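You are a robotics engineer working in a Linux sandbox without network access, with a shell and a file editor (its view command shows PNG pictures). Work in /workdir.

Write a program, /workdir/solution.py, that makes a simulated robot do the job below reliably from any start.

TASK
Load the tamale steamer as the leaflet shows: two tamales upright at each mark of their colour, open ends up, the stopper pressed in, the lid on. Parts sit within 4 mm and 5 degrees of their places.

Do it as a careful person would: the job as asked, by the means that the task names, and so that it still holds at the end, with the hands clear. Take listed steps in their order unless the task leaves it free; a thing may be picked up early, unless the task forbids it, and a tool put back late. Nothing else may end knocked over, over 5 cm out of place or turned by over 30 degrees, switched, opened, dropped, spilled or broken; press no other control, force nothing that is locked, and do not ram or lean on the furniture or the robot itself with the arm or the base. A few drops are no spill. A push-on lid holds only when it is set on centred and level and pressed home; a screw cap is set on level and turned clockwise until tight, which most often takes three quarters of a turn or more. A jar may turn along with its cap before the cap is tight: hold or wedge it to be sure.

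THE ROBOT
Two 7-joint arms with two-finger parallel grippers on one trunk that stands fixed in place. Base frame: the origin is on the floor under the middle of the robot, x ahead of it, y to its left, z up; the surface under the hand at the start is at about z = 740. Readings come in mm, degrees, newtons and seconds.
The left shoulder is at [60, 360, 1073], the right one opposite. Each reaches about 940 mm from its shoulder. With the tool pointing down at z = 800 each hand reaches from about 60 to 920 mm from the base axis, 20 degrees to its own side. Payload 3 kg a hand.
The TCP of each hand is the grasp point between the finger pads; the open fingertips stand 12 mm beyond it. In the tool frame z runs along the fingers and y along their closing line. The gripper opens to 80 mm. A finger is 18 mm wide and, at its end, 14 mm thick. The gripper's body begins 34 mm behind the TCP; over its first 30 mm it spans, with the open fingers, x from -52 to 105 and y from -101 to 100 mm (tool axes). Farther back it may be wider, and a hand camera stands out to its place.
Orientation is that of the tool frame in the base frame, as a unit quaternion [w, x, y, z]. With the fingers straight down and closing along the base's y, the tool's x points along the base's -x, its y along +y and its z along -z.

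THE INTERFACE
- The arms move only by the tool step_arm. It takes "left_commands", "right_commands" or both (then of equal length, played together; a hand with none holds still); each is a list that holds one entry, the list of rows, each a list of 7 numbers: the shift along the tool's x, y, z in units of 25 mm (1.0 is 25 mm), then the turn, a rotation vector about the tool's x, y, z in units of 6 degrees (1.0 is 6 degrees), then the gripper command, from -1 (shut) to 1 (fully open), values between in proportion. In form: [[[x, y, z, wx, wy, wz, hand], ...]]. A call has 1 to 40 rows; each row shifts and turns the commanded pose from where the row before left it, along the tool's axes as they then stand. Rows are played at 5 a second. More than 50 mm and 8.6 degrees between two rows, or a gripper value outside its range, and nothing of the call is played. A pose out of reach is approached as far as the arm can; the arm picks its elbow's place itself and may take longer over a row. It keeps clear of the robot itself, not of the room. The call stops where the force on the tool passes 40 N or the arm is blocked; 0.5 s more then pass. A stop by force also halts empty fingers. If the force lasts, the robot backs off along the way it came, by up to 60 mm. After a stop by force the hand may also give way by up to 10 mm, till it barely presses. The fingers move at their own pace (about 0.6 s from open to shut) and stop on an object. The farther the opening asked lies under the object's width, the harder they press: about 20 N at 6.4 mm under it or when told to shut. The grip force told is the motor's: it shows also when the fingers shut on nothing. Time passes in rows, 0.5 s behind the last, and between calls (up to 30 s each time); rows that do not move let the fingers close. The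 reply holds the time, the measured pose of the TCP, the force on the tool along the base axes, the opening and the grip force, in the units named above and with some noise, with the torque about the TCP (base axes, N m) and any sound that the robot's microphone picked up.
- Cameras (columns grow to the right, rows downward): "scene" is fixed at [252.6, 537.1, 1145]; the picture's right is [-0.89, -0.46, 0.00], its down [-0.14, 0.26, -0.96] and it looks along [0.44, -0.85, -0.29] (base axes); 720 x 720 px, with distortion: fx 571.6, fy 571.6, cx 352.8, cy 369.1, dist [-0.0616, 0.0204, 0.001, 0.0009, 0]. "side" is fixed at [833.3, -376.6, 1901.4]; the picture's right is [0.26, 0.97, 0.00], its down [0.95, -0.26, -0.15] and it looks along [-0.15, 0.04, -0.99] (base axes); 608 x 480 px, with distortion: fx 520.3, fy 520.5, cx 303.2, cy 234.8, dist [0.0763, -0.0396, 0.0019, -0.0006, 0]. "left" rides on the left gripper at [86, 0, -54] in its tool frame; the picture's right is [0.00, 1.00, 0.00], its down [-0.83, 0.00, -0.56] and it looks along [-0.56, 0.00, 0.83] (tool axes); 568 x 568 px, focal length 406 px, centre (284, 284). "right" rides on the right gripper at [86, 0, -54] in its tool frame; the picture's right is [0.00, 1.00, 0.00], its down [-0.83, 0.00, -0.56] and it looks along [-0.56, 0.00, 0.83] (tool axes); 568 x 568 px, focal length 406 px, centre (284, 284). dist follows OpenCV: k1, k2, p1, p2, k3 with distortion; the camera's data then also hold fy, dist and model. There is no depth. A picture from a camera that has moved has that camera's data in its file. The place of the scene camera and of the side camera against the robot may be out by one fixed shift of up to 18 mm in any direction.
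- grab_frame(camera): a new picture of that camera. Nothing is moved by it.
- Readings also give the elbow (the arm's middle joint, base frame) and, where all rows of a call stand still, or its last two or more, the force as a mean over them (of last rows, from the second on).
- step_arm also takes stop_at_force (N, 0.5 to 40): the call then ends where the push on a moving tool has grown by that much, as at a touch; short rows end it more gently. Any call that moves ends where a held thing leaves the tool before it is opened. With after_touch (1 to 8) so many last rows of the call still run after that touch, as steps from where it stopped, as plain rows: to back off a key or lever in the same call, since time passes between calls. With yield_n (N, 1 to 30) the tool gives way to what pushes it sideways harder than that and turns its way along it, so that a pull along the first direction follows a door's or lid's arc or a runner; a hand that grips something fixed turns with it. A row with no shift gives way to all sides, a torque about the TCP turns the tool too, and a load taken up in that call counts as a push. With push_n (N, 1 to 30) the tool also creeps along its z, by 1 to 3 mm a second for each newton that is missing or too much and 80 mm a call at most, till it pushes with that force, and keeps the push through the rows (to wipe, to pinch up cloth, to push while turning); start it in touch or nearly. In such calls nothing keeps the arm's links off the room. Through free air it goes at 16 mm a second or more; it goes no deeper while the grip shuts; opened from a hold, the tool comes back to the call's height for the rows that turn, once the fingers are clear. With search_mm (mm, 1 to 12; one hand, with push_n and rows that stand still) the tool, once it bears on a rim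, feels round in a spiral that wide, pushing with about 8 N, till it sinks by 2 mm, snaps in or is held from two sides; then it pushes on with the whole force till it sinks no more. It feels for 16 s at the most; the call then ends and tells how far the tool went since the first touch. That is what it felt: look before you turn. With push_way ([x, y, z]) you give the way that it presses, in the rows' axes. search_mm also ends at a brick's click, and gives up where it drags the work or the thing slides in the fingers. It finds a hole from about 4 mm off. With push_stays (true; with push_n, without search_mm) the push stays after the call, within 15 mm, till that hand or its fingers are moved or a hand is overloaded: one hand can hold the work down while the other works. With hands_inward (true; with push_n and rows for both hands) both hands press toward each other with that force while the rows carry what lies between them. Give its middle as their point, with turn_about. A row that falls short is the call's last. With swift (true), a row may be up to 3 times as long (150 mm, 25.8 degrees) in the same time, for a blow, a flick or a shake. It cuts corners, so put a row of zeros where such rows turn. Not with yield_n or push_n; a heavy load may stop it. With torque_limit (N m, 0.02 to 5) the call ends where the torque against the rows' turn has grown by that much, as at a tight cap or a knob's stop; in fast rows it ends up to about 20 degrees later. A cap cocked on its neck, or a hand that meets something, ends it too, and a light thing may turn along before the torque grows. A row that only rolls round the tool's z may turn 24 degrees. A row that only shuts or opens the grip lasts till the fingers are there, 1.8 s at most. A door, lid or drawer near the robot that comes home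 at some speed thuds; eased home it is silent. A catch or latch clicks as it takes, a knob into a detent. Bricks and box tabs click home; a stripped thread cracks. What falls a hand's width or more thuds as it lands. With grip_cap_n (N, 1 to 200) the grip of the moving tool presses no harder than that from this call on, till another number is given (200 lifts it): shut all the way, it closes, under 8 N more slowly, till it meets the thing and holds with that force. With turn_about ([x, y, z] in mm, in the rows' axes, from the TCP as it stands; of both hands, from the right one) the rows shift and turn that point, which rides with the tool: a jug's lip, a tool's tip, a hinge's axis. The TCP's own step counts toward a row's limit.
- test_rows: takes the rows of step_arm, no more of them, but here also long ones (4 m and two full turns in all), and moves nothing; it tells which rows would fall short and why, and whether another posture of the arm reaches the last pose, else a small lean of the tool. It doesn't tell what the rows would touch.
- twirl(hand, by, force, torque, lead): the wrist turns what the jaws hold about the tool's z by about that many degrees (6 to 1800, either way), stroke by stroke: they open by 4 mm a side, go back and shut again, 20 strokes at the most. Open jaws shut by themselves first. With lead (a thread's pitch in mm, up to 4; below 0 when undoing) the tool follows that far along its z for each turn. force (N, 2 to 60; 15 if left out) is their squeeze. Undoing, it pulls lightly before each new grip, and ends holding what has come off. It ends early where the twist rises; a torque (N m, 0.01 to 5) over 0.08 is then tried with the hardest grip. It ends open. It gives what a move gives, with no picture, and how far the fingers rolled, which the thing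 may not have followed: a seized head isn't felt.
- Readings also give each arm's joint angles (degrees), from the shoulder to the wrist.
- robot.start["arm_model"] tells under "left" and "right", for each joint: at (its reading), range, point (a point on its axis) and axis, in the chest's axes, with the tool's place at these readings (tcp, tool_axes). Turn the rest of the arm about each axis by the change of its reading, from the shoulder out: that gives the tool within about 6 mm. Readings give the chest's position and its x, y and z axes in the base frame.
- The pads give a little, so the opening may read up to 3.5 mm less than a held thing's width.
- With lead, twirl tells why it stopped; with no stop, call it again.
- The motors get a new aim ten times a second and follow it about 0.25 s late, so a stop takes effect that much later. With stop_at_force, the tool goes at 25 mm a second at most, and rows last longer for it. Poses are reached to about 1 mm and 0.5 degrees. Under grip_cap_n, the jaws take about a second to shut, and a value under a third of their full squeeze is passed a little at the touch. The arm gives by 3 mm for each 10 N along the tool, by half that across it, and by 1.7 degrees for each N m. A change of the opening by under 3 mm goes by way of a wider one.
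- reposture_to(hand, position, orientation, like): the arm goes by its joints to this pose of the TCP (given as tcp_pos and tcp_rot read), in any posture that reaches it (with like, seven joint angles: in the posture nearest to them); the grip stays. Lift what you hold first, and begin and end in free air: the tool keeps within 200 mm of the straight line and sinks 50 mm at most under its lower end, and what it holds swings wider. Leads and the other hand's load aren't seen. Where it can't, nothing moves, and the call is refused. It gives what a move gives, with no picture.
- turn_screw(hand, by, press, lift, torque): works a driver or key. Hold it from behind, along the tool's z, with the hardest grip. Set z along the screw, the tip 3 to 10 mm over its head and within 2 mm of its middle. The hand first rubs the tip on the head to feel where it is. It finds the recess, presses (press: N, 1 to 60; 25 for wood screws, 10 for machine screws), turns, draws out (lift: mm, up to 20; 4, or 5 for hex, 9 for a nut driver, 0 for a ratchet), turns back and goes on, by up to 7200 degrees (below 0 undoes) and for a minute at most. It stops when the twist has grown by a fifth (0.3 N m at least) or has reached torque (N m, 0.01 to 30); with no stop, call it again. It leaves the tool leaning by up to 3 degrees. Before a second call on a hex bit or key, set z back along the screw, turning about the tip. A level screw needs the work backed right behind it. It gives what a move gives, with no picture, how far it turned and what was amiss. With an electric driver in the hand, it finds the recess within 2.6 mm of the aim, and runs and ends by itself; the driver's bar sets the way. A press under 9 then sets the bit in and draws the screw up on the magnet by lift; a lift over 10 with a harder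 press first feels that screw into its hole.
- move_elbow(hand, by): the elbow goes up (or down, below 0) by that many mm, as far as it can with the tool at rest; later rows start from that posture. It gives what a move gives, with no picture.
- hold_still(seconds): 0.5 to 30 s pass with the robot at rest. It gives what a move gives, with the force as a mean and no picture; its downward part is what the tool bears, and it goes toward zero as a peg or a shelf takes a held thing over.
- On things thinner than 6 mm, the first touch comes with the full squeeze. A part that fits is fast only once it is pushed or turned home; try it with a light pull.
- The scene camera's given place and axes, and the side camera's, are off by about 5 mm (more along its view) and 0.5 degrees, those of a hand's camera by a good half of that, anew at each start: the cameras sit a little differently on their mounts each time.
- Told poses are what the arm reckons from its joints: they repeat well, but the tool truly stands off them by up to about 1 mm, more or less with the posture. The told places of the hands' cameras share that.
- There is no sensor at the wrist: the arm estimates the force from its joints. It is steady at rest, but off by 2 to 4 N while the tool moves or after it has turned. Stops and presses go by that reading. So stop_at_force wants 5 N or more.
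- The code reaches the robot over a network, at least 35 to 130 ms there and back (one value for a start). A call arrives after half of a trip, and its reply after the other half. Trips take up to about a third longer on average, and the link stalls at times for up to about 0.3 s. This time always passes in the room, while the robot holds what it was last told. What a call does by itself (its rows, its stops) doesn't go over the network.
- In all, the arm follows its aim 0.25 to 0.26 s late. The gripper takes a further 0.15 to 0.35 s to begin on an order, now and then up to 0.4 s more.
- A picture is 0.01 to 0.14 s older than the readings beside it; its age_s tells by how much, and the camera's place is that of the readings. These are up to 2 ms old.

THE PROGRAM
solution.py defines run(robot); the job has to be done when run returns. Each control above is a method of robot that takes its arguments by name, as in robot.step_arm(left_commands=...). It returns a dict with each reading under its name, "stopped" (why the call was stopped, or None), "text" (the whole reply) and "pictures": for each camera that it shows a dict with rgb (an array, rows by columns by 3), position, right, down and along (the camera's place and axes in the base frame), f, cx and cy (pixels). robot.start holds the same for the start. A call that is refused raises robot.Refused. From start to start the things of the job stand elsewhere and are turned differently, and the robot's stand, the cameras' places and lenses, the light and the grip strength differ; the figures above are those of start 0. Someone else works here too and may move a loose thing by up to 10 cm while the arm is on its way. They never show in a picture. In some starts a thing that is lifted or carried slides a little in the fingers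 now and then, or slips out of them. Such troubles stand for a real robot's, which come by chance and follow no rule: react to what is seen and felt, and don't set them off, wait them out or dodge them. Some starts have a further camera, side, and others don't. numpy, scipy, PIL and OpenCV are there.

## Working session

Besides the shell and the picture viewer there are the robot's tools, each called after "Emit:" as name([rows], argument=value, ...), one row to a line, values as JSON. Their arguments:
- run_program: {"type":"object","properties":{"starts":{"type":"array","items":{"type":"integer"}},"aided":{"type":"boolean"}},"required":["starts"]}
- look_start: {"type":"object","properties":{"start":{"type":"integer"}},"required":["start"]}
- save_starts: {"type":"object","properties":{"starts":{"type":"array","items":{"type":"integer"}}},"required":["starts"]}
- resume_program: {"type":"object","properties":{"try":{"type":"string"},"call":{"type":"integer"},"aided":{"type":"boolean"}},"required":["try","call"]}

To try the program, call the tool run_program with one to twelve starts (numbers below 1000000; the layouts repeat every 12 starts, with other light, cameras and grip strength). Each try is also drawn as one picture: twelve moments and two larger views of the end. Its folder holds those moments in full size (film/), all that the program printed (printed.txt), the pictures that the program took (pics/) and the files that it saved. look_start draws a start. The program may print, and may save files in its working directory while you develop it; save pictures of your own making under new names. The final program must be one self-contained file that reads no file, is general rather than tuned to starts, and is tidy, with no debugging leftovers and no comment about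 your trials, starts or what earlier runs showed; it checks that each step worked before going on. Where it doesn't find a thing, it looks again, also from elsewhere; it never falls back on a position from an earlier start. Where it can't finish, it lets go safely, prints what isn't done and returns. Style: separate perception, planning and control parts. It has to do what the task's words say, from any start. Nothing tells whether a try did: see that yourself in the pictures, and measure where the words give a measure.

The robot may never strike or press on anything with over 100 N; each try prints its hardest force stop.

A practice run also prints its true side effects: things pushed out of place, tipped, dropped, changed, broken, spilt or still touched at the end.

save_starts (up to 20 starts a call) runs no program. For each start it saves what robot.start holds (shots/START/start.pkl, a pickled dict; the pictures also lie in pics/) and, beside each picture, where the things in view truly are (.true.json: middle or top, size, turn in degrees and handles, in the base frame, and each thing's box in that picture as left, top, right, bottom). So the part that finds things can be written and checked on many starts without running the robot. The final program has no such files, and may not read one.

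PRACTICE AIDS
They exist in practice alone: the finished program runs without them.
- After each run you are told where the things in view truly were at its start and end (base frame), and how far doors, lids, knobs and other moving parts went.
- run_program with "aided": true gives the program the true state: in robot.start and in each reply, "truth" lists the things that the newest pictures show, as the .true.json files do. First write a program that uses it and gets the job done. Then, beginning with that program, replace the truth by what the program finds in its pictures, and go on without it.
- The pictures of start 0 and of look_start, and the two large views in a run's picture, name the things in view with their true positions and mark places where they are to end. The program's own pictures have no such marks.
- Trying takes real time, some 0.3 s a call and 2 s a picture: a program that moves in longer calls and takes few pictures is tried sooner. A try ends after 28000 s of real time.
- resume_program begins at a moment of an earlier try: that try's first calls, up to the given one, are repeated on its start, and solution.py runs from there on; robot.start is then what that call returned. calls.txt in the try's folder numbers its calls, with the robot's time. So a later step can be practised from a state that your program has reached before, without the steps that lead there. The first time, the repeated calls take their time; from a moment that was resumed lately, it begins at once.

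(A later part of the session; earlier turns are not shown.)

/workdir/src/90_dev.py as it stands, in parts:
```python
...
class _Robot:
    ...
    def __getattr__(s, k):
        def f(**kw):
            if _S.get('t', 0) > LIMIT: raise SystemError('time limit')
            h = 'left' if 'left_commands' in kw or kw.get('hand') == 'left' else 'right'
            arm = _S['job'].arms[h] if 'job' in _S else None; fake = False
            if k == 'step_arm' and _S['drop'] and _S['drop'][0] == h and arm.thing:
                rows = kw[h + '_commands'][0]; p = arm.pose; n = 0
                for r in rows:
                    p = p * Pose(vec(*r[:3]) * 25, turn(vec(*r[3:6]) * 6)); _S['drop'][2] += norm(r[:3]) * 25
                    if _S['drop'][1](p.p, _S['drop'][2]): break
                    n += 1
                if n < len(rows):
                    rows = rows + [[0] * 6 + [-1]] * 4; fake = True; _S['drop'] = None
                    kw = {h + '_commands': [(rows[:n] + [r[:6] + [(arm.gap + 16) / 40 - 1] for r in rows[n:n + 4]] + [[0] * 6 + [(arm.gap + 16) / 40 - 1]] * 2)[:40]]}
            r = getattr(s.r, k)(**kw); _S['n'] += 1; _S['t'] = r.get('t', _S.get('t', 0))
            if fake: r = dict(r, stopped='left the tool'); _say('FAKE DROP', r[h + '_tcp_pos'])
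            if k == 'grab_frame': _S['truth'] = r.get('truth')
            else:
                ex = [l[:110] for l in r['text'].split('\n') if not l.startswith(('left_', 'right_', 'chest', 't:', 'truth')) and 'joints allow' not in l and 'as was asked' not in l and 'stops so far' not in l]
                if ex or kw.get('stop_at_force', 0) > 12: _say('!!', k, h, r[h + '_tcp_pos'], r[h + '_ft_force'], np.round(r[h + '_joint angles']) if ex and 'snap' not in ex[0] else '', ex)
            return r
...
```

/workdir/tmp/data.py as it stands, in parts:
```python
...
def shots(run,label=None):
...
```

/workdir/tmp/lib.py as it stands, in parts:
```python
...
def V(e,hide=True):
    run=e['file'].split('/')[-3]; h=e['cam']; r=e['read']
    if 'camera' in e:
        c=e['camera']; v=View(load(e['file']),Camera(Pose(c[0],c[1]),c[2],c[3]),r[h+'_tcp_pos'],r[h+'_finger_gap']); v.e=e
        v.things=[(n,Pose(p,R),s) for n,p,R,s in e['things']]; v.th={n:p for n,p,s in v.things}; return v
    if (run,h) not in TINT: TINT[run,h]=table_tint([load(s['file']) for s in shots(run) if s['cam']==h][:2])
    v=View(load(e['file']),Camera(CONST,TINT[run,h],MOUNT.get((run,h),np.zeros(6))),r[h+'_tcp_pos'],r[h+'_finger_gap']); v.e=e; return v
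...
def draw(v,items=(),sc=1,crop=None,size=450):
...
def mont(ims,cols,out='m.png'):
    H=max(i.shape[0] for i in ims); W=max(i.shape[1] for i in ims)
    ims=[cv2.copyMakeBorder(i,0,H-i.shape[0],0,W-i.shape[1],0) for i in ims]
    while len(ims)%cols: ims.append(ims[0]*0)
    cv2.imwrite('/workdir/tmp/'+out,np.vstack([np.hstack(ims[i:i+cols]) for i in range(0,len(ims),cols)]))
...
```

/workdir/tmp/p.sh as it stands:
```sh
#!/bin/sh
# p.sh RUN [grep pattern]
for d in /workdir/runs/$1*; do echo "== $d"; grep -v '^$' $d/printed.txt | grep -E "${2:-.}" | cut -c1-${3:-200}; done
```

```bash
cd /workdir; tmp/p.sh 020 . 230
```

```text
== /workdir/runs/020_start10
  [17 32] pot [ 764.5 -240.1  739.7] 0.1 [ 0.1 -0.1  2.1  0.1 -0.1 -0. ] dict_values([[135, 315], [45, 225]]) []
  [17 32] STEP stopper 
  [26 49] FAKE DROP [500.4, 100.4, 799.2]
Loading the stopper: it slipped out of the right hand.
  [29 56] STEP stopper 1
  [35 64] locate stoppe [500.5  98.7 752.8] yaw 2 tilt 0.0 err [-0.5 -0.3 -1.2] (-145.0 0) score 1.00
  [42 76] FAKE DROP [531.4, -37.3, 849.1]
  [42 76] !! step_arm right [531.4, -37.3, 849.1] [-0.5, 1.0, -0.3] [   2.   27.   27.  125. -118.   12.  113.] ['heard: thud']
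Loading the stopper: it slipped out of the right hand.
  [45 82] STEP stopper 2
  [51 90] locate stoppe [508.2  60.3 752.9] yaw -5 tilt 0.0 err [-0.8 -0.7 -1.1] (-149.0 0) score 1.00
  [62 106] grip stoppe [ 631.1 -240.6  819.4] yaw -25 tilt 0.1 err [ 0.1 -0.6  0.4] (-168.0 0) [ 4.4 -0.   8.2] sup 0.96
  [67 114] !! step_arm right [638.0, -239.8, 804.5] [0.2, 0.0, -0.7]  []
  [70 119] !! step_arm right [637.7, -239.4, 804.3] [-0.6, 0.9, 4.8]  []
  [75 126] !! step_arm right [636.0, -240.0, 800.1] [0.7, 0.5, -3.8]  ['heard: snap']
  [79 130] judge stoppe True [-2.5  0.4  0.3] [0. 0. 0.] sup 0.68 pot [ 764.5 -240.1  739.7] 0.1  0.0 err [ 0.   0.1 -0.2] (-166.0 0)
  [79 130] STEP rack 
  [91 155] confirm [-3.   2.1  0.3] sup 0.71
  [98 166] confirm [-2.2  2.5  0.2] sup 0.69
  [107 183] judge rack True [ 0.  -0.   7.1] [ 0.7 -0.1  0. ] sup 0.85 pot [ 762.4 -240.   739.6] -0.3  0.7 ERR [-1.7  0.6  6.7] (-12.0 0)
  [107 183] STEP wide divider 
  [127 219] FAKE DROP [722.5, -198.0, 1010.2]
  [127 219] !! step_arm right [722.5, -198.0, 1010.2] [0.6, 0.2, 1.3] [ -9.  29.  28.  90. -15.  64. -78.] ['heard: thud']
Loading the wide divider: it slipped out of the right hand.
  [130 226] STEP wide divider 1
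  [132 230] judge wide d False [-1.3 -0.9 -0.5] [0.  0.  0.2] sup 0.29 pot [ 762.2 -240.4  739.4] -0.3  0.1 ERR [176.8 -66.6 222.4] (179.0 90)
  [141 245] askew 200 0.90 (array([ 880.5, -123. ,  860. ]), 79)
  [145 259] askew 60 0.65 (array([ 873.6, -133. ,  882.3]), 57)
  [145 259] locate wide d [ 873.6 -133.   882.3] yaw -62 tilt 56.5 ERR [364.6 -66.  141.3] (179.0 90) score 0.63
  [145 259] drag wide d [ 873.6 -133.   882.3] yaw -62 tilt 56.5 ERR [364.6 -66.  141.3] (179.0 90)
  [163 308] askew 200 0.94 (array([1074.3,  -68.7,  709.9]), 134)
Loading the wide divider: neither hand gets a view of it.
  [168 336] STEP wide divider 2
  [177 355] askew 200 0.95 (array([1022.9,  -49.3,  756.2]), 58)
  [182 376] locate wide d [1017.3 -106.3  757.8] yaw 124 tilt 62.7 ERR [508.3 -39.3  16.8] (179.0 90) score 0.71
  [182 376] drag wide d [1017.3 -106.3  757.8] yaw 124 tilt 62.7 ERR [508.3 -39.3  16.8] (179.0 90)
Loading the wide divider: it lies where no hand can grip it.
  [184 412] STEP wide divider 3
  [189 426] locate wide d [1032.8 -103.8  746.5] yaw 131 tilt 67.7 ERR [523.8 -36.8   5.5] (179.0 90) score 0.75
  [189 426] drag wide d [1032.8 -103.8  746.5] yaw 131 tilt 67.7 ERR [523.8 -36.8   5.5] (179.0 90)
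Loading the wide divider: it lies where no hand can grip it.
  [191 461] STEP wide divider 4
  [199 472] askew 200 0.99 (array([1045.7,  -16.8,  737.7]), 72)
  [204 495] locate wide d [1062.9   -0.4  723.2] yaw -46 tilt 113.5 ERR [553.9  66.6 -17.8] (179.0 90) score 0.93
  [204 495] drag wide d [1062.9   -0.4  723.2] yaw -46 tilt 113.5 ERR [553.9  66.6 -17.8] (179.0 90)
Loading the wide divider: it lies where no hand can grip it.
  [206 502] STEP wide divider 5
  [214 514] askew 200 0.82 (array([1068.8,   59.8,  720. ]), 128)
  [218 529] locate wide d [1093.8   99.4  695.4] yaw -94 tilt 131.6 ERR [584.8 166.4 -45.6] (179.0 90) score 0.90
  [218 529] drag wide d [1093.8   99.4  695.4] yaw -94 tilt 131.6 ERR [584.8 166.4 -45.6] (179.0 90)
Loading the wide divider: it lies where no hand can grip it.
  [220 536] STEP wide divider 6
  [228 549] askew 200 0.83 (array([1065.8,   27.6,  719.9]), 132)
  [233 573] locate wide d [1082.     6.9  706. ] yaw -94 tilt 51.4 ERR [573.   73.9 -35. ] (179.0 90) score 0.78
  [233 573] drag wide d [1082.     6.9  706. ] yaw -94 tilt 51.4 ERR [573.   73.9 -35. ] (179.0 90)
Loading the wide divider: it lies where no hand can grip it.
  [235 580] STEP wide divider 7
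Loading the wide divider: neither hand gets a view of it.
Not in place: wide divider, narrow divider, banana leaf tamale, banana leaf tamale, banana leaf tamale, banana leaf tamale, corn husk tamale, corn husk tamale, corn husk tamale, corn husk tamale, lid.
== /workdir/runs/020_start14
  [17 32] pot [ 764.9 -239.6  739.5] 0.3 [-0.   2.4  0.7 -0.2  0.1 -0.2] dict_values([[135, 315], [45, 225]]) ['leaflet']
  [17 32] STEP stopper 
  [30 54] FAKE DROP [579.0, -240.2, 847.6]
Loading the stopper: it slipped out of the right hand.
  [34 66] STEP stopper 1
  [40 74] locate stoppe [ 569.1 -232.3  753.2] yaw -5 tilt 0.0 err [-0.9 -0.3 -0.8] (27.0 0) score 0.99
  [46 86] FAKE DROP [557.2, -189.9, 834.4]
Loading the stopper: it slipped out of the right hand.
  [49 92] STEP stopper 2
  [53 98] locate stoppe [ 568.  -232.5  752.6] yaw -4 tilt 0.0 err [-1.   0.5 -1.4] (27.0 0) score 1.00
  [66 126] locate stoppe [501.   19.9 752.3] yaw 133 tilt 0.3 err [-0.  -0.1 -1.7] (163.0 0) score 1.00
  [74 140] grip stoppe [ 631.7 -240.7  820. ] yaw 113 tilt 0.3 err [-0.3 -0.7  1. ] (143.0 0) [ 4.7 -0.1  7.2] sup 0.91
  [77 146] !! step_arm right [639.4, -240.6, 804.6] [-3.5, -0.9, 0.8]  []
  [82 153] !! step_arm right [639.3, -239.1, 803.5] [-2.8, 1.9, 0.1]  []
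  [84 158] !! step_arm right [639.1, -240.1, 797.6] [-4.5, -1.2, 30.6]  ['heard: snap']
Loading the stopper: the right hand fell short of its aim.
  [88 166] STEP stopper 3
  [90 170] judge stoppe True [-0.1  0.2 -0. ] [0. 0. 0.] sup 0.65 pot [ 764.9 -239.6  739.5] 0.3  0.0 err [-0.3 -0.2 -0.8] (141.0 0)
  [90 170] STEP rack 
  [103 196] confirm [-0.  -1.7  3.4] sup 0.69
  [112 213] judge rack True [ 0.1 -0.8  5.7] [-2. -1.  0.] sup 0.97 pot [ 764.6 -241.   740.2] -0.5  2.3 ERR [ 0.1 -0.8  5.9] (-170.0 0)
  [112 213] STEP wide divider 
  [126 239] FAKE DROP [543.1, 72.5, 946.2]
Loading the wide divider: it slipped out of the left hand.
  [129 244] STEP wide divider 1
  [137 260] askew 200 0.92 (array([583.7,  50.1, 744.6]), 89)
  [141 278] locate wide d [583.6  49.9 743.8] yaw -38 tilt 89.1 err [ 0.6 -0.1  2.8] (-38.0 90) score 0.97
  [161 315] grip wide d [ 766.3 -241.6  962. ] yaw 89 tilt 0.5 err [0.3 0.4 0. ] (89.0 0) [-73.9   0.1  38.1] sup 0.89
  [170 338] judge wide d True [-0.6  0.4  0.8] [0.  0.  0.1] sup 0.93 pot [ 765.  -240.7  741.4] -0.4  0.0 err [-0.4  0.7  2.2] (90.0 0)
  [170 338] STEP narrow divider 
  [191 379] FAKE DROP [731.8, -217.2, 1008.9]
Loading the narrow divider: it slipped out of the right hand.
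  [195 392] STEP narrow divider 1
  [197 396] judge narrow False [ 0.7 -0.4  1. ] [ 0.   0.  -0.2] sup 0.33 pot [ 764.3 -240.9  739.2] -0.5  0.4 ERR [-30.1  38.9  62. ] (-148.0 90)
  [206 412] askew 200 0.97 (array([ 744.7, -203.8,  903.5]), 90)
  [210 427] locate narrow [ 744.5 -204.2  903. ] yaw -148 tilt 89.8 err [ 0.5 -1.2  2. ] (-148.0 90) score 0.93
  [218 450] FAKE DROP [625.7, -177.5, 964.0]
  [218 450] !! step_arm right [625.7, -177.5, 964.0] [1.4, -1.3, -0.7] [  10.   15.    8.  116.   -3.   50. -177.] ['heard: thud']
Loading the narrow divider: it slipped out of the right hand.
  [221 459] STEP narrow divider 2
  [223 463] judge narrow False [ 0.6 -0.1  1.6] [0.  0.  0.3] sup 0.35 pot [ 764.4 -240.7  739.3] -0.4  89.7 ERR [-26.9   9.8  80.8] (-153.0 90)
  [232 480] askew 200 0.97 (array([ 700.5, -190.3,  903.4]), 90)
  [236 496] locate narrow [ 699.9 -190.7  902.8] yaw -153 tilt 89.8 err [-0.1 -0.7  1.8] (-153.0 90) score 0.96
  [253 539] locate narrow [501.9 -60.4 742.5] yaw 155 tilt 89.9 err [ 0.9 -0.4  1.5] (155.0 90) score 0.96
  [270 576] confirm [ 0.3 -0.6  1.9] sup 0.78
  [271 576] grip narrow [ 763.1 -242.5  959.5] yaw -1 tilt 0.3 err [ 0.1  0.5 -1.5] (179.0 0) [-72.3   0.   38.7] sup 0.97
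  [280 602] judge narrow True [-1.2  0.6  0.3] [ 0.  0. -0.] sup 0.95 pot [ 764.6 -240.8  739.5] -0.4  0.0 err [-2.6  0.7 -0.2] (179.0 0)
  [280 602] STEP banana leaf tamale 
  [290 625] FAKE DROP [523.4, -286.0, 809.2]
Loading the banana leaf tamale: it slipped out of the right hand.
  [293 630] STEP banana leaf tamale 1
  [297 638] locate banana [ 534.3 -324.4  755.7] yaw -85 tilt 90.0 err [-0.7 -0.4 -0.3] (95.0 90) score 0.86
  [312 665] locate banana [499.6 -60.  756. ] yaw -30 tilt 90.0 err [-0.4  0.   0. ] (150.0 90) score 0.85
  [331 704] locate banana [498.7 -59.8 791.9] yaw 65 tilt 0.0 err [-0.3  0.2 -0.1] (-115.0 0) score 0.82
  [337 716] grip banana [ 707.3 -216.2  973. ] yaw 134 tilt 0.2 err [-0.7  0.8 -0. ] (-46.0 0) [ 0.4  0.4 50.3] sup 0.61
  [355 742] judge banana True [-0.1  1.5  0. ] [ 0.   0.  -1.7] sup 0.92 pot [ 764.4 -240.5  739.3] -0.4  0.0 err [-1.3  1.2 -0.7] (-46.0 0)
  [355 742] STEP banana leaf tamale 
  [368 768] FAKE DROP [561.3, -363.7, 832.0]
Loading the banana leaf tamale: it slipped out of the right hand.
  [371 774] STEP banana leaf tamale 1
  [375 783] askew 60 0.87 (array([ 580.5, -421.5,  769.8]), 84)
  [375 783] locate banana [ 580.5 -421.5  769.8] yaw -76 tilt 83.7 err [-0.5  0.5  0.8] (-76.0 84) score 0.88
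  [392 821] locate banana [513.1 -67.7 756.1] yaw -30 tilt 90.0 err [-0.9  0.3  0.1] (-30.0 90) score 0.86
  [411 862] locate banana [500.5 -60.4 792.9] yaw 65 tilt 0.3 err [-0.5 -0.4  0.9] (65.0 0) score 0.84
  [417 874] grip banana [ 740.  -182.7  970.3] yaw 135 tilt 0.4 err [ 0.   0.3 -0.7] (135.0 0) [ 0.  -0.1 50.1] sup 0.49
  [429 894] judge banana True [ 0.5 -1.2  0. ] [0.  0.  1.1] sup 0.90 pot [ 764.4 -241.1  739.4] -0.4  0.0 err [-1.2  0.1 -0.6] (135.0 0)
  [429 894] STEP banana leaf tamale 
  [439 919] FAKE DROP [508.3, -206.3, 829.9]
Loading the banana leaf tamale: it slipped out of the right hand.
  [442 924] STEP banana leaf tamale 1
  [448 934] locate banana [ 515.8 -324.2  756.4] yaw -62 tilt 90.0 err [-0.2 -0.2  0.4] (-62.0 90) score 0.86
  [450 940] !! step_arm right [529.0, -318.7, 780.6] [-0.5, 1.6, -0.2] [ -8.  38.  18. 111. -23.  73.  -2.] ['the right wrist leant on something, up to 42 N', 'hardest press of base, trunk or arm so far: 32 N', 'stopped in row 8 (
Loading the banana leaf tamale: the right arm was stopped: stopped in row 8 (right hand): the arm was blocked (hand on something outside); the commanded pose is now the measured one.
  [451 941] !! step_arm right [528.6, -318.8, 829.8] [-0.3, -1.0, -1.6] [ -8.  32.  19. 113. -21.  77.  -4.] ['hardest press of base, trunk or arm so far: 32 N']
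  [452 944] !! step_arm right [420.9, -399.5, 1099.5] [1.0, 2.1, -1.2] [-20. -35.  12. 147.   7.  68. -13.] ['hardest press of base, trunk or arm so far: 32 N']
  [452 944] STEP banana leaf tamale 2
  [453 947] !! step_arm right [509.1, -315.4, 901.1] [-1.4, 3.9, -5.5] [-27.   1.  32. 147.  -1.  32.  59.] ['hardest press of base, trunk or arm so far: 32 N']
  [455 951] !! step_arm right [506.5, -330.1, 898.7] [0.3, 0.6, -0.7] [-27.   1.  31. 148.  -0.  32. -24.] ['hardest press of base, trunk or arm so far: 32 N']
  [456 951] locate banana [ 515.9 -324.2  756. ] yaw -62 tilt 90.0 err [-0.1 -0.2 -0. ] (-62.0 90) score 0.84
  [457 954] !! step_arm right [524.0, -319.9, 803.1] [0.1, 0.2, 2.6] [-15.  36.  26. 113. -26.  76.  -0.] ['hardest press of base, trunk or arm so far: 32 N']
  [458 956] !! step_arm right [525.2, -319.6, 777.4] [-0.4, 0.6, -3.1] [-14.  40.  24. 111. -27.  74.   0.] ['the right wrist leant on something, up to 11 N', 'hardest press of base, trunk or arm so far: 32 N', 'stopped in row 8 (
Loading the banana leaf tamale: the right arm was stopped: stopped in row 8 (right hand): the arm was blocked (hand on something outside); the commanded pose is now the measured one.
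  [459 958] !! step_arm right [525.7, -320.0, 827.0] [0.7, 0.3, -2.5] [-15.  34.  26. 113. -25.  78.  -2.] ['hardest press of base, trunk or arm so far: 32 N']
  [460 960] !! step_arm right [420.3, -399.2, 1100.4] [0.6, 1.5, -4.7] [-27. -36.  18. 147.  12.  69. -17.] ['hardest press of base, trunk or arm so far: 32 N']
  [460 960] STEP banana leaf tamale 3
  [461 963] !! step_arm right [508.5, -316.0, 898.7] [-1.8, 1.3, -7.3] [-39.   2.  44. 147.  -3.  32.  60.] ['hardest press of base, trunk or arm so far: 32 N']
  [463 966] !! step_arm right [506.2, -329.9, 898.4] [0.2, 0.9, -3.4] [-39.   1.  42. 148.  -1.  32. -23.] ['hardest press of base, trunk or arm so far: 32 N']
  [464 966] locate banana [ 515.8 -323.9  756.5] yaw -62 tilt 90.0 err [-0.2  0.1  0.5] (-62.0 90) score 0.86
  [465 969] !! step_arm right [514.8, -323.6, 808.8] [-1.3, -0.1, -1.3] [-34.  20.  33. 144. -31.  22.  -1.] ['hardest press of base, trunk or arm so far: 32 N']
  [466 971] !! step_arm right [516.5, -324.7, 764.1] [1.9, 0.5, -1.2] [-26.  28.  24. 141. -39.  18.   5.] ['hardest press of base, trunk or arm so far: 32 N']
  [467 972] !! step_arm right [516.0, -324.1, 763.4] [2.2, 1.5, -0.7] [-27.  28.  25. 141. -39.  18.   5.] ['hardest press of base, trunk or arm so far: 32 N']
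  [468 974] !! step_arm right [516.0, -324.0, 763.4] [0.4, 0.4, -0.6] [-26.  28.  24. 141. -40.  18.   5.] ['hardest press of base, trunk or arm so far: 32 N']
  [469 975] !! step_arm right [516.0, -324.1, 763.3] [0.3, -0.3, 0.0] [-26.  28.  24. 141. -40.  18.   5.] ['hardest press of base, trunk or arm so far: 32 N']
  [470 977] !! step_arm right [515.3, -323.7, 814.2] [2.0, -0.3, -3.9] [-34.  19.  34. 144. -29.  22.  -3.] ['hardest press of base, trunk or arm so far: 32 N']
  [471 979] !! step_arm right [502.1, -59.7, 797.5] [1.8, -2.4, -1.8] [ -7.  34.  38. 127. -40.  31.   2.] ['hardest press of base, trunk or arm so far: 32 N']
  [472 981] !! step_arm right [500.4, -60.3, 771.4] [-1.0, -0.5, -2.6] [ -4.  37.  34. 126. -44.  29.   4.] ['hardest press of base, trunk or arm so far: 32 N']
  [473 983] !! step_arm right [500.2, -60.8, 762.9] [0.2, 2.7, 2.6] [ -3.  38.  33. 126. -44.  28.   5.] ['hardest press of base, trunk or arm so far: 32 N']
  [474 984] !! step_arm right [500.1, -60.8, 762.9] [0.7, 2.7, 2.2] [ -3.  38.  33. 126. -44.  28.   5.] ['hardest press of base, trunk or arm so far: 32 N']
  [475 986] !! step_arm right [500.0, -60.5, 852.9] [1.6, 2.0, -1.7] [-12.  26.  44. 130. -32.  35.  -4.] ['hardest press of base, trunk or arm so far: 32 N']
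  [476 989] !! step_arm right [489.7, -57.2, 898.7] [0.4, 1.9, -5.3] [ -0.  14.  35. 132. -13.  37.  64.] ['hardest press of base, trunk or arm so far: 32 N']
  [478 992] !! step_arm right [495.0, -71.0, 899.2] [1.8, 1.3, 1.5] [-16.  17.  49. 132. -22.  39. -11.] ['hardest press of base, trunk or arm so far: 32 N']
  [479 992] locate banana [500.3 -61.1 756.4] yaw -30 tilt 89.9 err [-0.7 -0.1  0.4] (-30.0 90) score 0.86
  [480 996] !! step_arm right [505.0, -52.7, 803.8] [1.1, 2.0, 2.3] [ 13.  49.  32.  93. -34.  87.  -1.] ['hardest press of base, trunk or arm so far: 32 N']
  [481 998] !! step_arm right [505.2, -52.6, 757.7] [0.2, -1.2, -1.2] [ 14.  54.  30.  91. -35.  84.   0.] ['hardest press of base, trunk or arm so far: 32 N']
< truncated lines 167-741 >
... (150.0 90) score 0.86
  [1081 2060] !! step_arm right [561.0, -61.5, 814.5] [2.0, -1.3, -0.8] [  4.  33.  26. 119. -24.  34. -13.] ['hardest press of base, trunk or arm so far: 32 N']
  [1082 2063] !! step_arm right [561.9, -61.0, 767.5] [-2.7, -1.6, -0.9] [  8.  39.  22. 116. -28.  30. -10.] ['hardest press of base, trunk or arm so far: 32 N']
  [1083 2064] !! step_arm right [561.8, -60.9, 768.7] [-3.7, -1.4, -0.8] [  8.  38.  22. 117. -28.  30. -10.] ['hardest press of base, trunk or arm so far: 32 N']
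  [1084 2065] !! step_arm right [561.6, -60.7, 769.1] [-2.8, -2.0, 0.8] [  8.  38.  22. 117. -28.  30. -10.] ['hardest press of base, trunk or arm so far: 32 N']
  [1085 2066] !! step_arm right [561.6, -60.6, 818.6] [-1.7, 0.2, -2.2] [  4.  32.  27. 118. -26.  35. -12.] ['hardest press of base, trunk or arm so far: 32 N']
  [1086 2068] !! step_arm right [439.7, -59.9, 803.8] [-1.2, 0.3, -2.7] [  7.  23.  28. 139. -28.  23.  -2.] ['hardest press of base, trunk or arm so far: 32 N']
  [1087 2070] !! step_arm right [440.2, -59.5, 776.0] [-0.1, 0.5, 0.5] [ 10.  27.  23. 137. -32.  20.   1.] ['hardest press of base, trunk or arm so far: 32 N']
  [1088 2072] !! step_arm right [440.4, -59.2, 770.9] [-0.6, 0.2, 0.1] [ 10.  28.  23. 136. -32.  20.   1.] ['hardest press of base, trunk or arm so far: 32 N']
  [1089 2073] !! step_arm right [440.4, -59.2, 770.9] [-1.1, -1.0, 0.1] [ 10.  28.  23. 136. -32.  20.   1.] ['hardest press of base, trunk or arm so far: 32 N']
  [1090 2074] !! step_arm right [439.6, -59.1, 861.1] [-1.2, 0.8, -1.8] [  1.  14.  36. 140. -16.  30. -10.] ['hardest press of base, trunk or arm so far: 32 N']
  [1091 2078] !! step_arm right [430.4, -55.8, 906.4] [-2.5, 3.9, -7.0] [ 10.   5.  29. 141.  -4.  35.  62.] ['hardest press of base, trunk or arm so far: 32 N']
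  [1093 2081] !! step_arm right [436.2, -70.1, 904.0] [-1.3, 2.2, -1.0] [  5.   5.  32. 142.  -4.  34. -19.] ['hardest press of base, trunk or arm so far: 32 N']
  [1094 2081] locate banana [441.4 -60.  761.3] yaw -30 tilt 90.2 err [-0.6 -0.   0.3] (150.0 90) score 0.88
  [1095 2084] !! step_arm right [440.8, -60.2, 813.6] [-1.3, -1.0, 0.2] [ 11.  21.  24. 139. -22.  24.  -6.] ['hardest press of base, trunk or arm so far: 32 N']
  [1096 2087] !! step_arm right [441.7, -59.8, 768.5] [-0.9, -0.1, -0.2] [ 14.  28.  20. 137. -30.  19.  -0.] ['hardest press of base, trunk or arm so far: 32 N']
  [1097 2089] !! step_arm right [441.6, -59.4, 769.2] [-0.4, -1.4, 2.4] [ 14.  28.  20. 137. -29.  19.  -1.] ['hardest press of base, trunk or arm so far: 32 N']
  [1098 2090] !! step_arm right [441.8, -59.6, 818.0] [-0.2, -0.6, -1.5] [  8.  20.  27. 139. -22.  24.  -6.] ['hardest press of base, trunk or arm so far: 32 N']
  [1099 2092] !! step_arm right [560.2, -60.5, 802.8] [-0.5, 0.6, -2.4] [  7.  34.  23. 119. -23.  32. -13.] ['hardest press of base, trunk or arm so far: 32 N']
  [1100 2094] !! step_arm right [559.7, -58.8, 777.3] [-0.4, -1.8, -1.5] [  9.  37.  21. 118. -25.  30. -12.] ['hardest press of base, trunk or arm so far: 32 N']
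  [1101 2096] !! step_arm right [560.7, -58.6, 770.2] [0.3, 0.7, 0.7] [  9.  38.  20. 117. -25.  29. -12.] ['hardest press of base, trunk or arm so far: 32 N']
  [1102 2097] !! step_arm right [559.7, -59.0, 770.1] [1.7, 1.2, 1.7] [  9.  38.  20. 117. -25.  29. -12.] ['hardest press of base, trunk or arm so far: 32 N']
  [1103 2098] !! step_arm right [559.8, -59.6, 860.1] [1.1, 1.0, -0.1] [  5.  26.  26. 120. -18.  37. -16.] ['hardest press of base, trunk or arm so far: 32 N']
  [1104 2102] !! step_arm right [550.1, -55.2, 905.0] [-1.9, 4.5, -5.1] [ 18.  18.  14. 121.  -7.  41.  57.] ['hardest press of base, trunk or arm so far: 32 N']
  [1106 2105] !! step_arm right [555.0, -69.9, 904.6] [1.7, 2.4, 0.5] [  5.  19.  26. 122. -12.  42. -21.] ['hardest press of base, trunk or arm so far: 32 N']
  [1107 2105] locate banana [560.6 -60.1 761.4] yaw -30 tilt 90.0 err [-0.4 -0.1  0.4] (150.0 90) score 0.86
  [1108 2108] !! step_arm right [561.5, -60.4, 813.1] [0.3, 1.7, 2.2] [ 10.  32.  20. 119. -20.  33. -15.] ['hardest press of base, trunk or arm so far: 32 N']
  [1109 2111] !! step_arm right [560.7, -59.8, 768.2] [0.7, 0.6, -0.3] [ 12.  37.  18. 117. -23.  28. -14.] ['hardest press of base, trunk or arm so far: 32 N']
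  [1110 2112] !! step_arm right [560.7, -59.6, 769.0] [1.5, 1.8, 2.2] [ 12.  37.  18. 117. -23.  28. -14.] ['hardest press of base, trunk or arm so far: 32 N']
  [1111 2113] !! step_arm right [560.3, -60.2, 818.1] [0.6, -0.7, -2.9] [  8.  31.  22. 119. -21.  33. -15.] ['hardest press of base, trunk or arm so far: 32 N']
  [1112 2115] !! step_arm right [440.2, -59.1, 803.0] [2.4, 0.3, -3.1] [ 12.  22.  22. 139. -23.  22.  -5.] ['hardest press of base, trunk or arm so far: 32 N']
  [1113 2117] !! step_arm right [439.2, -59.8, 776.8] [-0.1, 0.1, -0.8] [ 15.  26.  20. 138. -26.  19.  -3.] ['hardest press of base, trunk or arm so far: 32 N']
  [1114 2119] !! step_arm right [440.5, -59.6, 770.4] [0.0, -0.9, 1.3] [ 15.  27.  18. 137. -27.  18.  -3.] ['hardest press of base, trunk or arm so far: 32 N']
  [1115 2120] !! step_arm right [440.5, -59.6, 770.4] [0.1, -0.9, 0.7] [ 15.  27.  18. 137. -27.  18.  -3.] ['hardest press of base, trunk or arm so far: 32 N']
  [1116 2122] !! step_arm right [439.9, -59.6, 860.6] [-0.1, -0.4, -1.3] [  7.  13.  30. 141. -13.  28. -13.] ['hardest press of base, trunk or arm so far: 32 N']
  [1117 2125] !! step_arm right [429.7, -55.9, 905.9] [0.0, 4.2, -6.2] [ 16.   4.  24. 141.  -4.  35.  62.] ['hardest press of base, trunk or arm so far: 32 N']
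  [1119 2129] !! step_arm right [436.3, -70.6, 902.7] [0.8, 0.9, 0.1] [ 11.   4.  26. 142.  -3.  34. -20.] ['hardest press of base, trunk or arm so far: 32 N']
  [1120 2129] locate banana [441.9 -60.5 761.3] yaw -30 tilt 89.9 err [-0.1 -0.5  0.3] (150.0 90) score 0.86
  [1121 2131] !! step_arm right [440.9, -60.8, 813.9] [1.1, -1.1, -1.2] [ 15.  20.  20. 139. -18.  23.  -9.] ['hardest press of base, trunk or arm so far: 32 N']
  [1122 2134] !! step_arm right [442.8, -60.3, 767.9] [-1.0, 0.5, 1.9] [ 19.  27.  15. 137. -23.  18.  -5.] ['hardest press of base, trunk or arm so far: 32 N']
  [1123 2135] !! step_arm right [442.7, -60.3, 767.8] [-0.9, 0.5, 2.4] [ 19.  27.  15. 137. -23.  18.  -5.] ['hardest press of base, trunk or arm so far: 32 N']
  [1124 2136] !! step_arm right [442.1, -60.6, 767.8] [-1.8, -0.4, 2.2] [ 19.  27.  15. 137. -23.  18.  -5.] ['hardest press of base, trunk or arm so far: 32 N']
  [1125 2138] !! step_arm right [441.8, -60.2, 769.2] [-1.9, 1.1, 2.5] [ 19.  27.  16. 137. -23.  18.  -6.] ['hardest press of base, trunk or arm so far: 32 N']
  [1126 2140] !! step_arm right [441.8, -60.7, 818.3] [0.1, 1.2, -1.4] [ 15.  19.  21. 139. -17.  24. -10.] ['hardest press of base, trunk or arm so far: 32 N']
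  [1127 2141] !! step_arm right [560.6, -58.9, 803.2] [-2.8, 0.8, -0.6] [ 13.  33.  18. 118. -18.  32. -17.] ['hardest press of base, trunk or arm so far: 32 N']
  [1128 2143] !! step_arm right [559.8, -60.0, 777.6] [0.9, -0.6, 0.6] [ 14.  36.  16. 118. -20.  29. -16.] ['hardest press of base, trunk or arm so far: 32 N']
  [1129 2145] !! step_arm right [560.8, -60.2, 769.5] [-1.0, 1.3, -2.5] [ 14.  37.  16. 117. -20.  28. -16.] ['hardest press of base, trunk or arm so far: 32 N']
  [1130 2147] !! step_arm right [559.9, -60.5, 769.7] [0.6, 1.6, -2.0] [ 14.  37.  16. 118. -20.  28. -16.] ['hardest press of base, trunk or arm so far: 32 N']
  [1131 2148] !! step_arm right [559.0, -60.4, 859.5] [0.3, 0.9, -1.8] [ 10.  25.  20. 120. -14.  37. -19.] ['hardest press of base, trunk or arm so far: 32 N']
  [1132 2152] !! step_arm right [550.8, -55.4, 904.2] [-0.2, 3.6, -7.0] [ 23.  18.   9. 121.  -5.  41.  55.] ['hardest press of base, trunk or arm so far: 32 N']
  [1134 2155] !! step_arm right [556.3, -71.7, 903.6] [-0.4, 1.2, -0.9] [ 11.  19.  20. 122. -10.  41. -23.] ['hardest press of base, trunk or arm so far: 32 N']
  [1135 2155] locate banana [561.4 -61.4 760.8] yaw -30 tilt 89.9 err [-0.6 -0.4 -0.2] (150.0 90) score 0.88
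  [1136 2158] !! step_arm right [560.8, -60.8, 813.0] [1.7, 0.2, -1.5] [ 14.  31.  16. 119. -16.  32. -18.] ['hardest press of base, trunk or arm so far: 32 N']
  [1137 2161] !! step_arm right [561.4, -61.2, 767.4] [-2.2, 1.5, -0.6] [ 16.  37.  14. 118. -17.  28. -17.] ['hardest press of base, trunk or arm so far: 32 N']
  [1138 2162] !! step_arm right [561.3, -61.3, 767.4] [-1.8, 0.8, -0.7] [ 16.  37.  14. 118. -17.  28. -17.] ['hardest press of base, trunk or arm so far: 32 N']
  [1139 2163] !! step_arm right [561.2, -61.5, 768.3] [-2.3, 0.6, -0.4] [ 16.  37.  14. 118. -18.  28. -17.] ['hardest press of base, trunk or arm so far: 32 N']
  [1140 2164] !! step_arm right [561.3, -61.5, 768.3] [-2.7, 0.9, -0.4] [ 16.  37.  14. 118. -18.  28. -17.] ['hardest press of base, trunk or arm so far: 32 N']
  [1141 2165] !! step_arm right [561.1, -61.2, 768.8] [-2.3, -0.5, 1.4] [ 16.  37.  14. 118. -18.  28. -17.] ['hardest press of base, trunk or arm so far: 32 N']
  [1142 2167] !! step_arm right [561.1, -61.7, 817.8] [-0.3, -0.1, -3.2] [ 14.  30.  16. 119. -15.  32. -18.] ['hardest press of base, trunk or arm so far: 32 N']
  [1143 2168] !! step_arm right [440.3, -60.9, 803.2] [-1.1, 0.7, -0.2] [ 19.  21.  17. 139. -17.  21. -10.] ['hardest press of base, trunk or arm so far: 32 N']
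  [1144 2170] !! step_arm right [439.1, -58.6, 777.4] [-0.2, -0.4, -0.2] [ 21.  25.  14. 138. -20.  18.  -7.] ['hardest press of base, trunk or arm so far: 32 N']
  [1145 2172] !! step_arm right [439.1, -59.6, 770.1] [0.3, 0.4, 1.3] [ 22.  26.  13. 138. -20.  17.  -7.] ['hardest press of base, trunk or arm so far: 32 N']
  [1146 2174] !! step_arm right [439.1, -59.6, 770.1] [0.5, 1.0, 0.8] [ 22.  26.  13. 138. -20.  17.  -7.] ['hardest press of base, trunk or arm so far: 32 N']
  [1147 2175] !! step_arm right [439.5, -59.6, 860.3] [0.5, -0.3, -1.6] [ 15.  12.  22. 140.  -9.  29. -15.] ['hardest press of base, trunk or arm so far: 32 N']
  [1148 2178] !! step_arm right [428.2, -55.8, 904.9] [-0.2, 5.4, -6.5] [ 23.   4.  17. 142.  -2.  34.  61.] ['hardest press of base, trunk or arm so far: 32 N']
  [1150 2182] !! step_arm right [435.3, -70.4, 903.8] [-0.1, 0.3, 0.2] [ 18.   4.  19. 142.  -3.  34. -21.] ['hardest press of base, trunk or arm so far: 32 N']
  [1151 2182] locate banana [440.5 -60.1 761.2] yaw -30 tilt 89.9 err [-0.5 -0.1  0.2] (150.0 90) score 0.88
  [1152 2185] !! step_arm right [440.7, -59.8, 813.8] [0.5, 1.8, -1.5] [ 21.  19.  15. 140. -14.  23. -12.] ['hardest press of base, trunk or arm so far: 32 N']
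  [1153 2187] !! step_arm right [440.7, -60.0, 767.3] [-0.5, -0.5, 3.0] [ 24.  27.  11. 138. -17.  17.  -9.] ['hardest press of base, trunk or arm so far: 32 N']
  [1154 2188] !! step_arm right [440.7, -59.9, 767.4] [-0.9, -0.7, 2.7] [ 24.  27.  11. 138. -17.  17.  -9.] ['hardest press of base, trunk or arm so far: 32 N']
  [1155 2189] !! step_arm right [440.5, -59.8, 768.6] [0.0, -1.1, 1.7] [ 24.  26.  12. 138. -17.  17.  -9.] ['hardest press of base, trunk or arm so far: 32 N']
  [1156 2191] !! step_arm right [439.6, -60.0, 769.2] [-0.5, -1.5, 3.9] [ 24.  26.  12. 138. -17.  17.  -9.] ['hardest press of base, trunk or arm so far: 32 N']
  [1157 2193] !! step_arm right [439.3, -60.8, 818.4] [0.1, -0.4, -2.0] [ 20.  18.  16. 140. -13.  23. -13.] ['hardest press of base, trunk or arm so far: 32 N']
  [1158 2194] !! step_arm right [560.3, -58.9, 804.8] [0.2, -1.6, 0.5] [ 18.  32.  13. 119. -14.  31. -19.] ['hardest press of base, trunk or arm so far: 32 N']
  [1159 2196] !! step_arm right [558.7, -59.7, 777.1] [-0.3, 0.6, -0.5] [ 18.  35.  12. 118. -15.  28. -19.] ['hardest press of base, trunk or arm so far: 32 N']
  [1160 2198] !! step_arm right [558.5, -59.7, 770.0] [1.8, -0.4, -0.2] [ 18.  36.  12. 118. -15.  27. -19.] ['hardest press of base, trunk or arm so far: 32 N']
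  [1161 2200] !! step_arm right [558.5, -59.7, 770.0] [2.2, -0.4, -0.4] [ 18.  36.  12. 118. -15.  27. -19.] ['hardest press of base, trunk or arm so far: 32 N']
  [1162 2201] !! step_arm right [558.3, -60.3, 859.7] [0.5, -0.7, -1.7] [ 15.  24.  16. 120. -11.  36. -22.] ['hardest press of base, trunk or arm so far: 32 N']
  [1163 2204] !! step_arm right [549.7, -55.5, 905.1] [-1.7, 2.3, -7.3] [ 28.  18.   4. 122.  -2.  41.  53.] ['hardest press of base, trunk or arm so far: 32 N']
  [1165 2208] !! step_arm right [554.3, -70.2, 904.8] [-0.7, 0.4, -1.2] [ 16.  18.  15. 122.  -7.  42. -24.] ['hardest press of base, trunk or arm so far: 32 N']
  [1166 2208] locate banana [559.9 -60.5 761.6] yaw -30 tilt 89.8 err [-1.1 -0.5  0.6] (150.0 90) score 0.87
  [1167 2211] !! step_arm right [560.1, -59.6, 813.7] [0.1, 0.0, -0.1] [ 18.  30.  12. 120. -12.  31. -21.] ['hardest press of base, trunk or arm so far: 32 N']
  [1168 2214] !! step_arm right [559.4, -61.5, 768.4] [-1.2, 0.0, 0.1] [ 19.  36.  11. 118. -14.  27. -20.] ['hardest press of base, trunk or arm so far: 32 N']
  [1169 2215] !! step_arm right [559.9, -59.9, 768.4] [-0.7, -1.3, -1.2] [ 19.  36.  11. 118. -13.  28. -20.] ['hardest press of base, trunk or arm so far: 32 N']
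  [1170 2216] !! step_arm right [560.1, -60.3, 768.3] [-0.5, -0.4, -0.4] [ 20.  36.  10. 118. -14.  27. -20.] ['hardest press of base, trunk or arm so far: 32 N']
  [1171 2217] !! step_arm right [560.0, -60.1, 768.9] [-0.9, -1.3, 0.8] [ 20.  36.  10. 118. -14.  27. -20.] ['hardest press of base, trunk or arm so far: 32 N']
  [1172 2219] !! step_arm right [559.6, -61.1, 818.1] [-0.8, 0.1, -3.6] [ 18.  29.  12. 120. -12.  32. -21.] ['hardest press of base, trunk or arm so far: 32 N']
  [1173 2220] !! step_arm right [440.9, -59.4, 803.3] [-0.2, -1.7, -3.0] [ 23.  21.  13. 139. -14.  21. -12.] ['hardest press of base, trunk or arm so far: 32 N']
  [1174 2222] !! step_arm right [439.5, -59.0, 776.3] [-1.0, 0.5, 0.7] [ 25.  25.  11. 138. -16.  18. -10.] ['hardest press of base, trunk or arm so far: 32 N']
  [1175 2224] !! step_arm right [440.0, -59.1, 770.4] [0.9, 1.6, 0.3] [ 25.  26.  11. 138. -16.  18.  -9.] ['hardest press of base, trunk or arm so far: 32 N']
  [1176 2225] !! step_arm right [440.0, -59.1, 770.4] [0.6, 2.0, 0.9] [ 25.  26.  11. 138. -16.  18.  -9.] ['hardest press of base, trunk or arm so far: 32 N']
  [1177 2227] !! step_arm right [439.9, -60.0, 860.5] [1.1, 0.9, -2.5] [ 20.  12.  18. 140.  -8.  29. -16.] ['hardest press of base, trunk or arm so far: 32 N']
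Loading the banana leaf tamale: it doesn't come to lie so that it can be loaded.
  [1178 2228] !! step_arm right [439.6, -59.7, 910.7] [2.3, 0.9, -1.9] [ 19.   4.  19. 140.  -3.  36. -19.] ['hardest press of base, trunk or arm so far: 32 N']
  [1179 2231] !! step_arm right [421.3, -400.3, 1098.6] [0.1, 3.8, -5.7] [ -6. -34.  -1. 147.  -0.  67.  -6.] ['hardest press of base, trunk or arm so far: 32 N']
Not in place: banana leaf tamale, corn husk tamale, corn husk tamale, corn husk tamale, corn husk tamale, lid.
```

```bash
cd /workdir; cat > tmp/p.sh <<'E'
#!/bin/sh
# p.sh RUN [grep pattern] [width] [max lines]
for d in /workdir/runs/$1*; do echo "== $d"; grep -v '^$' $d/printed.txt | grep -v "\['hardest press" | grep -E "${2:-.}" | cut -c1-${3:-200} | head -${4:-70}; done
E
sed -i "s/and 'stops so far' not in l/and 'so far' not in l/" src/90_dev.py
grep -v '^$' runs/020_start14/printed.txt | grep -v "\['hardest press" | awk -F'[][ ]+' '/^Load/||$2>479' | tail -n +12 | head -22 | cut -c1-170; grep "leant" runs/020_start14/printed.txt | cut -c1-150 | head; ls runs/020_start10/pics | wc -l
```

```text
  [495 1032] locate banana [499.2 -60.4 792.7] yaw 65 tilt 0.4 err [-0.8  0.6  0.7] (65.0 0) score 0.79
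  [503 1046] grip banana [ 823.6 -265.   970.6] yaw 135 tilt 0.3 err [-0.4  1.  -1.4] (135.0 1) [ 0.7  0.3 50.9] sup 0.51
  [503 1046] confirm [ 4.8  0.9 -0.2] sup 0.96
  [515 1066] judge banana True [-2.4 -2.4  0. ] [ 0.   0.  -0.2] sup 0.88 pot [ 768.6 -239.8  739.2] -0.4  0.0 err [-1.1  0.3 -0.8] (135.0 0)
  [515 1066] STEP banana leaf tamale 
  [524 1087] FAKE DROP [617.1, -515.8, 833.4]
Loading the banana leaf tamale: it slipped out of the right hand.
  [527 1092] STEP banana leaf tamale 1
  [533 1103] locate banana [ 636.5 -662.7  759.6] yaw -94 tilt 90.0 err [-0.5  0.3 -0.4] (86.0 90) score 0.85
  [540 1118] FAKE DROP [573.0, -378.8, 833.4]
Loading the banana leaf tamale: it slipped out of the right hand.
  [543 1123] STEP banana leaf tamale 2
  [549 1135] locate banana [ 598.5 -472.   765.1] yaw -129 tilt 89.7 err [-0.5  0.   0.1] (52.0 90) score 0.88
  [564 1169] locate banana [503.6 -61.6 761. ] yaw -30 tilt 89.8 err [-0.4  0.4 -0. ] (150.0 90) score 0.86
  [579 1194] locate banana [441.5 -61.  761.3] yaw -30 tilt 89.9 err [-0.5  0.   0.3] (150.0 90) score 0.86
  [592 1218] locate banana [561.4 -60.2 760.5] yaw -30 tilt 90.1 err [-0.6 -0.2 -0.5] (150.0 90) score 0.86
  [605 1241] locate banana [443.1 -60.8 760.8] yaw -30 tilt 90.0 err [ 0.1 -0.8 -0.2] (150.0 90) score 0.86
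  [618 1264] locate banana [561.6 -61.1 761. ] yaw -30 tilt 90.0 err [-0.4 -0.1 -0. ] (150.0 90) score 0.86
  [633 1289] locate banana [442.4 -60.5 760.9] yaw -30 tilt 90.0 err [-0.6 -0.5 -0.1] (150.0 90) score 0.87
Loading the banana leaf tamale: it doesn't come to lie so that it can be loaded.
  [646 1313] STEP banana leaf tamale 3
  [650 1320] locate banana [561.2 -60.5 761. ] yaw -30 tilt 89.9 err [-0.8  0.5  0. ] (150.0 90) score 0.84
  [450 940] !! step_arm right [529.0, -318.7, 780.6] [-0.5, 1.6, -0.2] [ -8.  38.  18. 111. -23.  73.  -2.] ['the right wrist leant on something, up t
  [458 956] !! step_arm right [525.2, -319.6, 777.4] [-0.4, 0.6, -3.1] [-14.  40.  24. 111. -27.  74.   0.] ['the right wrist leant on something, up t
138
```

```bash
cd /workdir/tmp; cat data.py | head -30; cat > t.py <<'E'
from lib import *
S=[e for e in shots('020_start10') if 130<=e['n']<=200]
print([(e['n'],e['label'],e['cam']) for e in S])
mont([draw(V(e),sc=.55) for e in S[:15]],5)
E
python3 t.py
```

```text
import pickle,glob,os,numpy as np
from geo import load
def shots(run,label=None):
    d='/workdir/runs/'+run
    L=pickle.load(open(d+'/log.pkl','rb'))
    F=[f[:-4] for f in sorted(glob.glob(d+'/pics/*.png'),key=lambda f:int(os.path.basename(f).split('_')[0])) if not os.path.basename(f).startswith('000')]
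    F=F[len(F)-len(L):]
    for e,f in zip(L,F):
        assert f.endswith(e['cam']),(f,e['cam'],len(F),len(L))
        e['file']=f
    return [e for e in L if label is None or e['label'] in label.split(',')]
def tr(e,name): return [t for t in e['truth'] if name in t['name']]
if __name__=='__main__':
    import sys
    for r in sys.argv[1].split(','):
        print(' '.join(e['file']+'.png' for e in shots(r,sys.argv[2])))
[(132, 'look_into_pot', 'right'), (135, 'close_view', 'left'), (137, 'close_view', 'left'), (139, 'close_view', 'left'), (141, 'close_view', 'left'), (143, 'close_view', 'left'), (145, 'close_view', 'left'), (157, 'close_view', 'left'), (159, 'close_view', 'left'), (161, 'close_view', 'left'), (163, 'close_view', 'left'), (166, 'close_view', 'right'), (170, 'close_view', 'right'), (173, 'close_view', 'left'), (175, 'close_view', 'left'), (177, 'close_view', 'left'), (179, 'close_view', 'left'), (182, 'close_view', 'right'), (186, 'close_view', 'left'), (189, 'close_view', 'right'), (193, 'close_view', 'left'), (195, 'close_view', 'left'), (197, 'close_view', 'left'), (199, 'close_view', 'left')]
```

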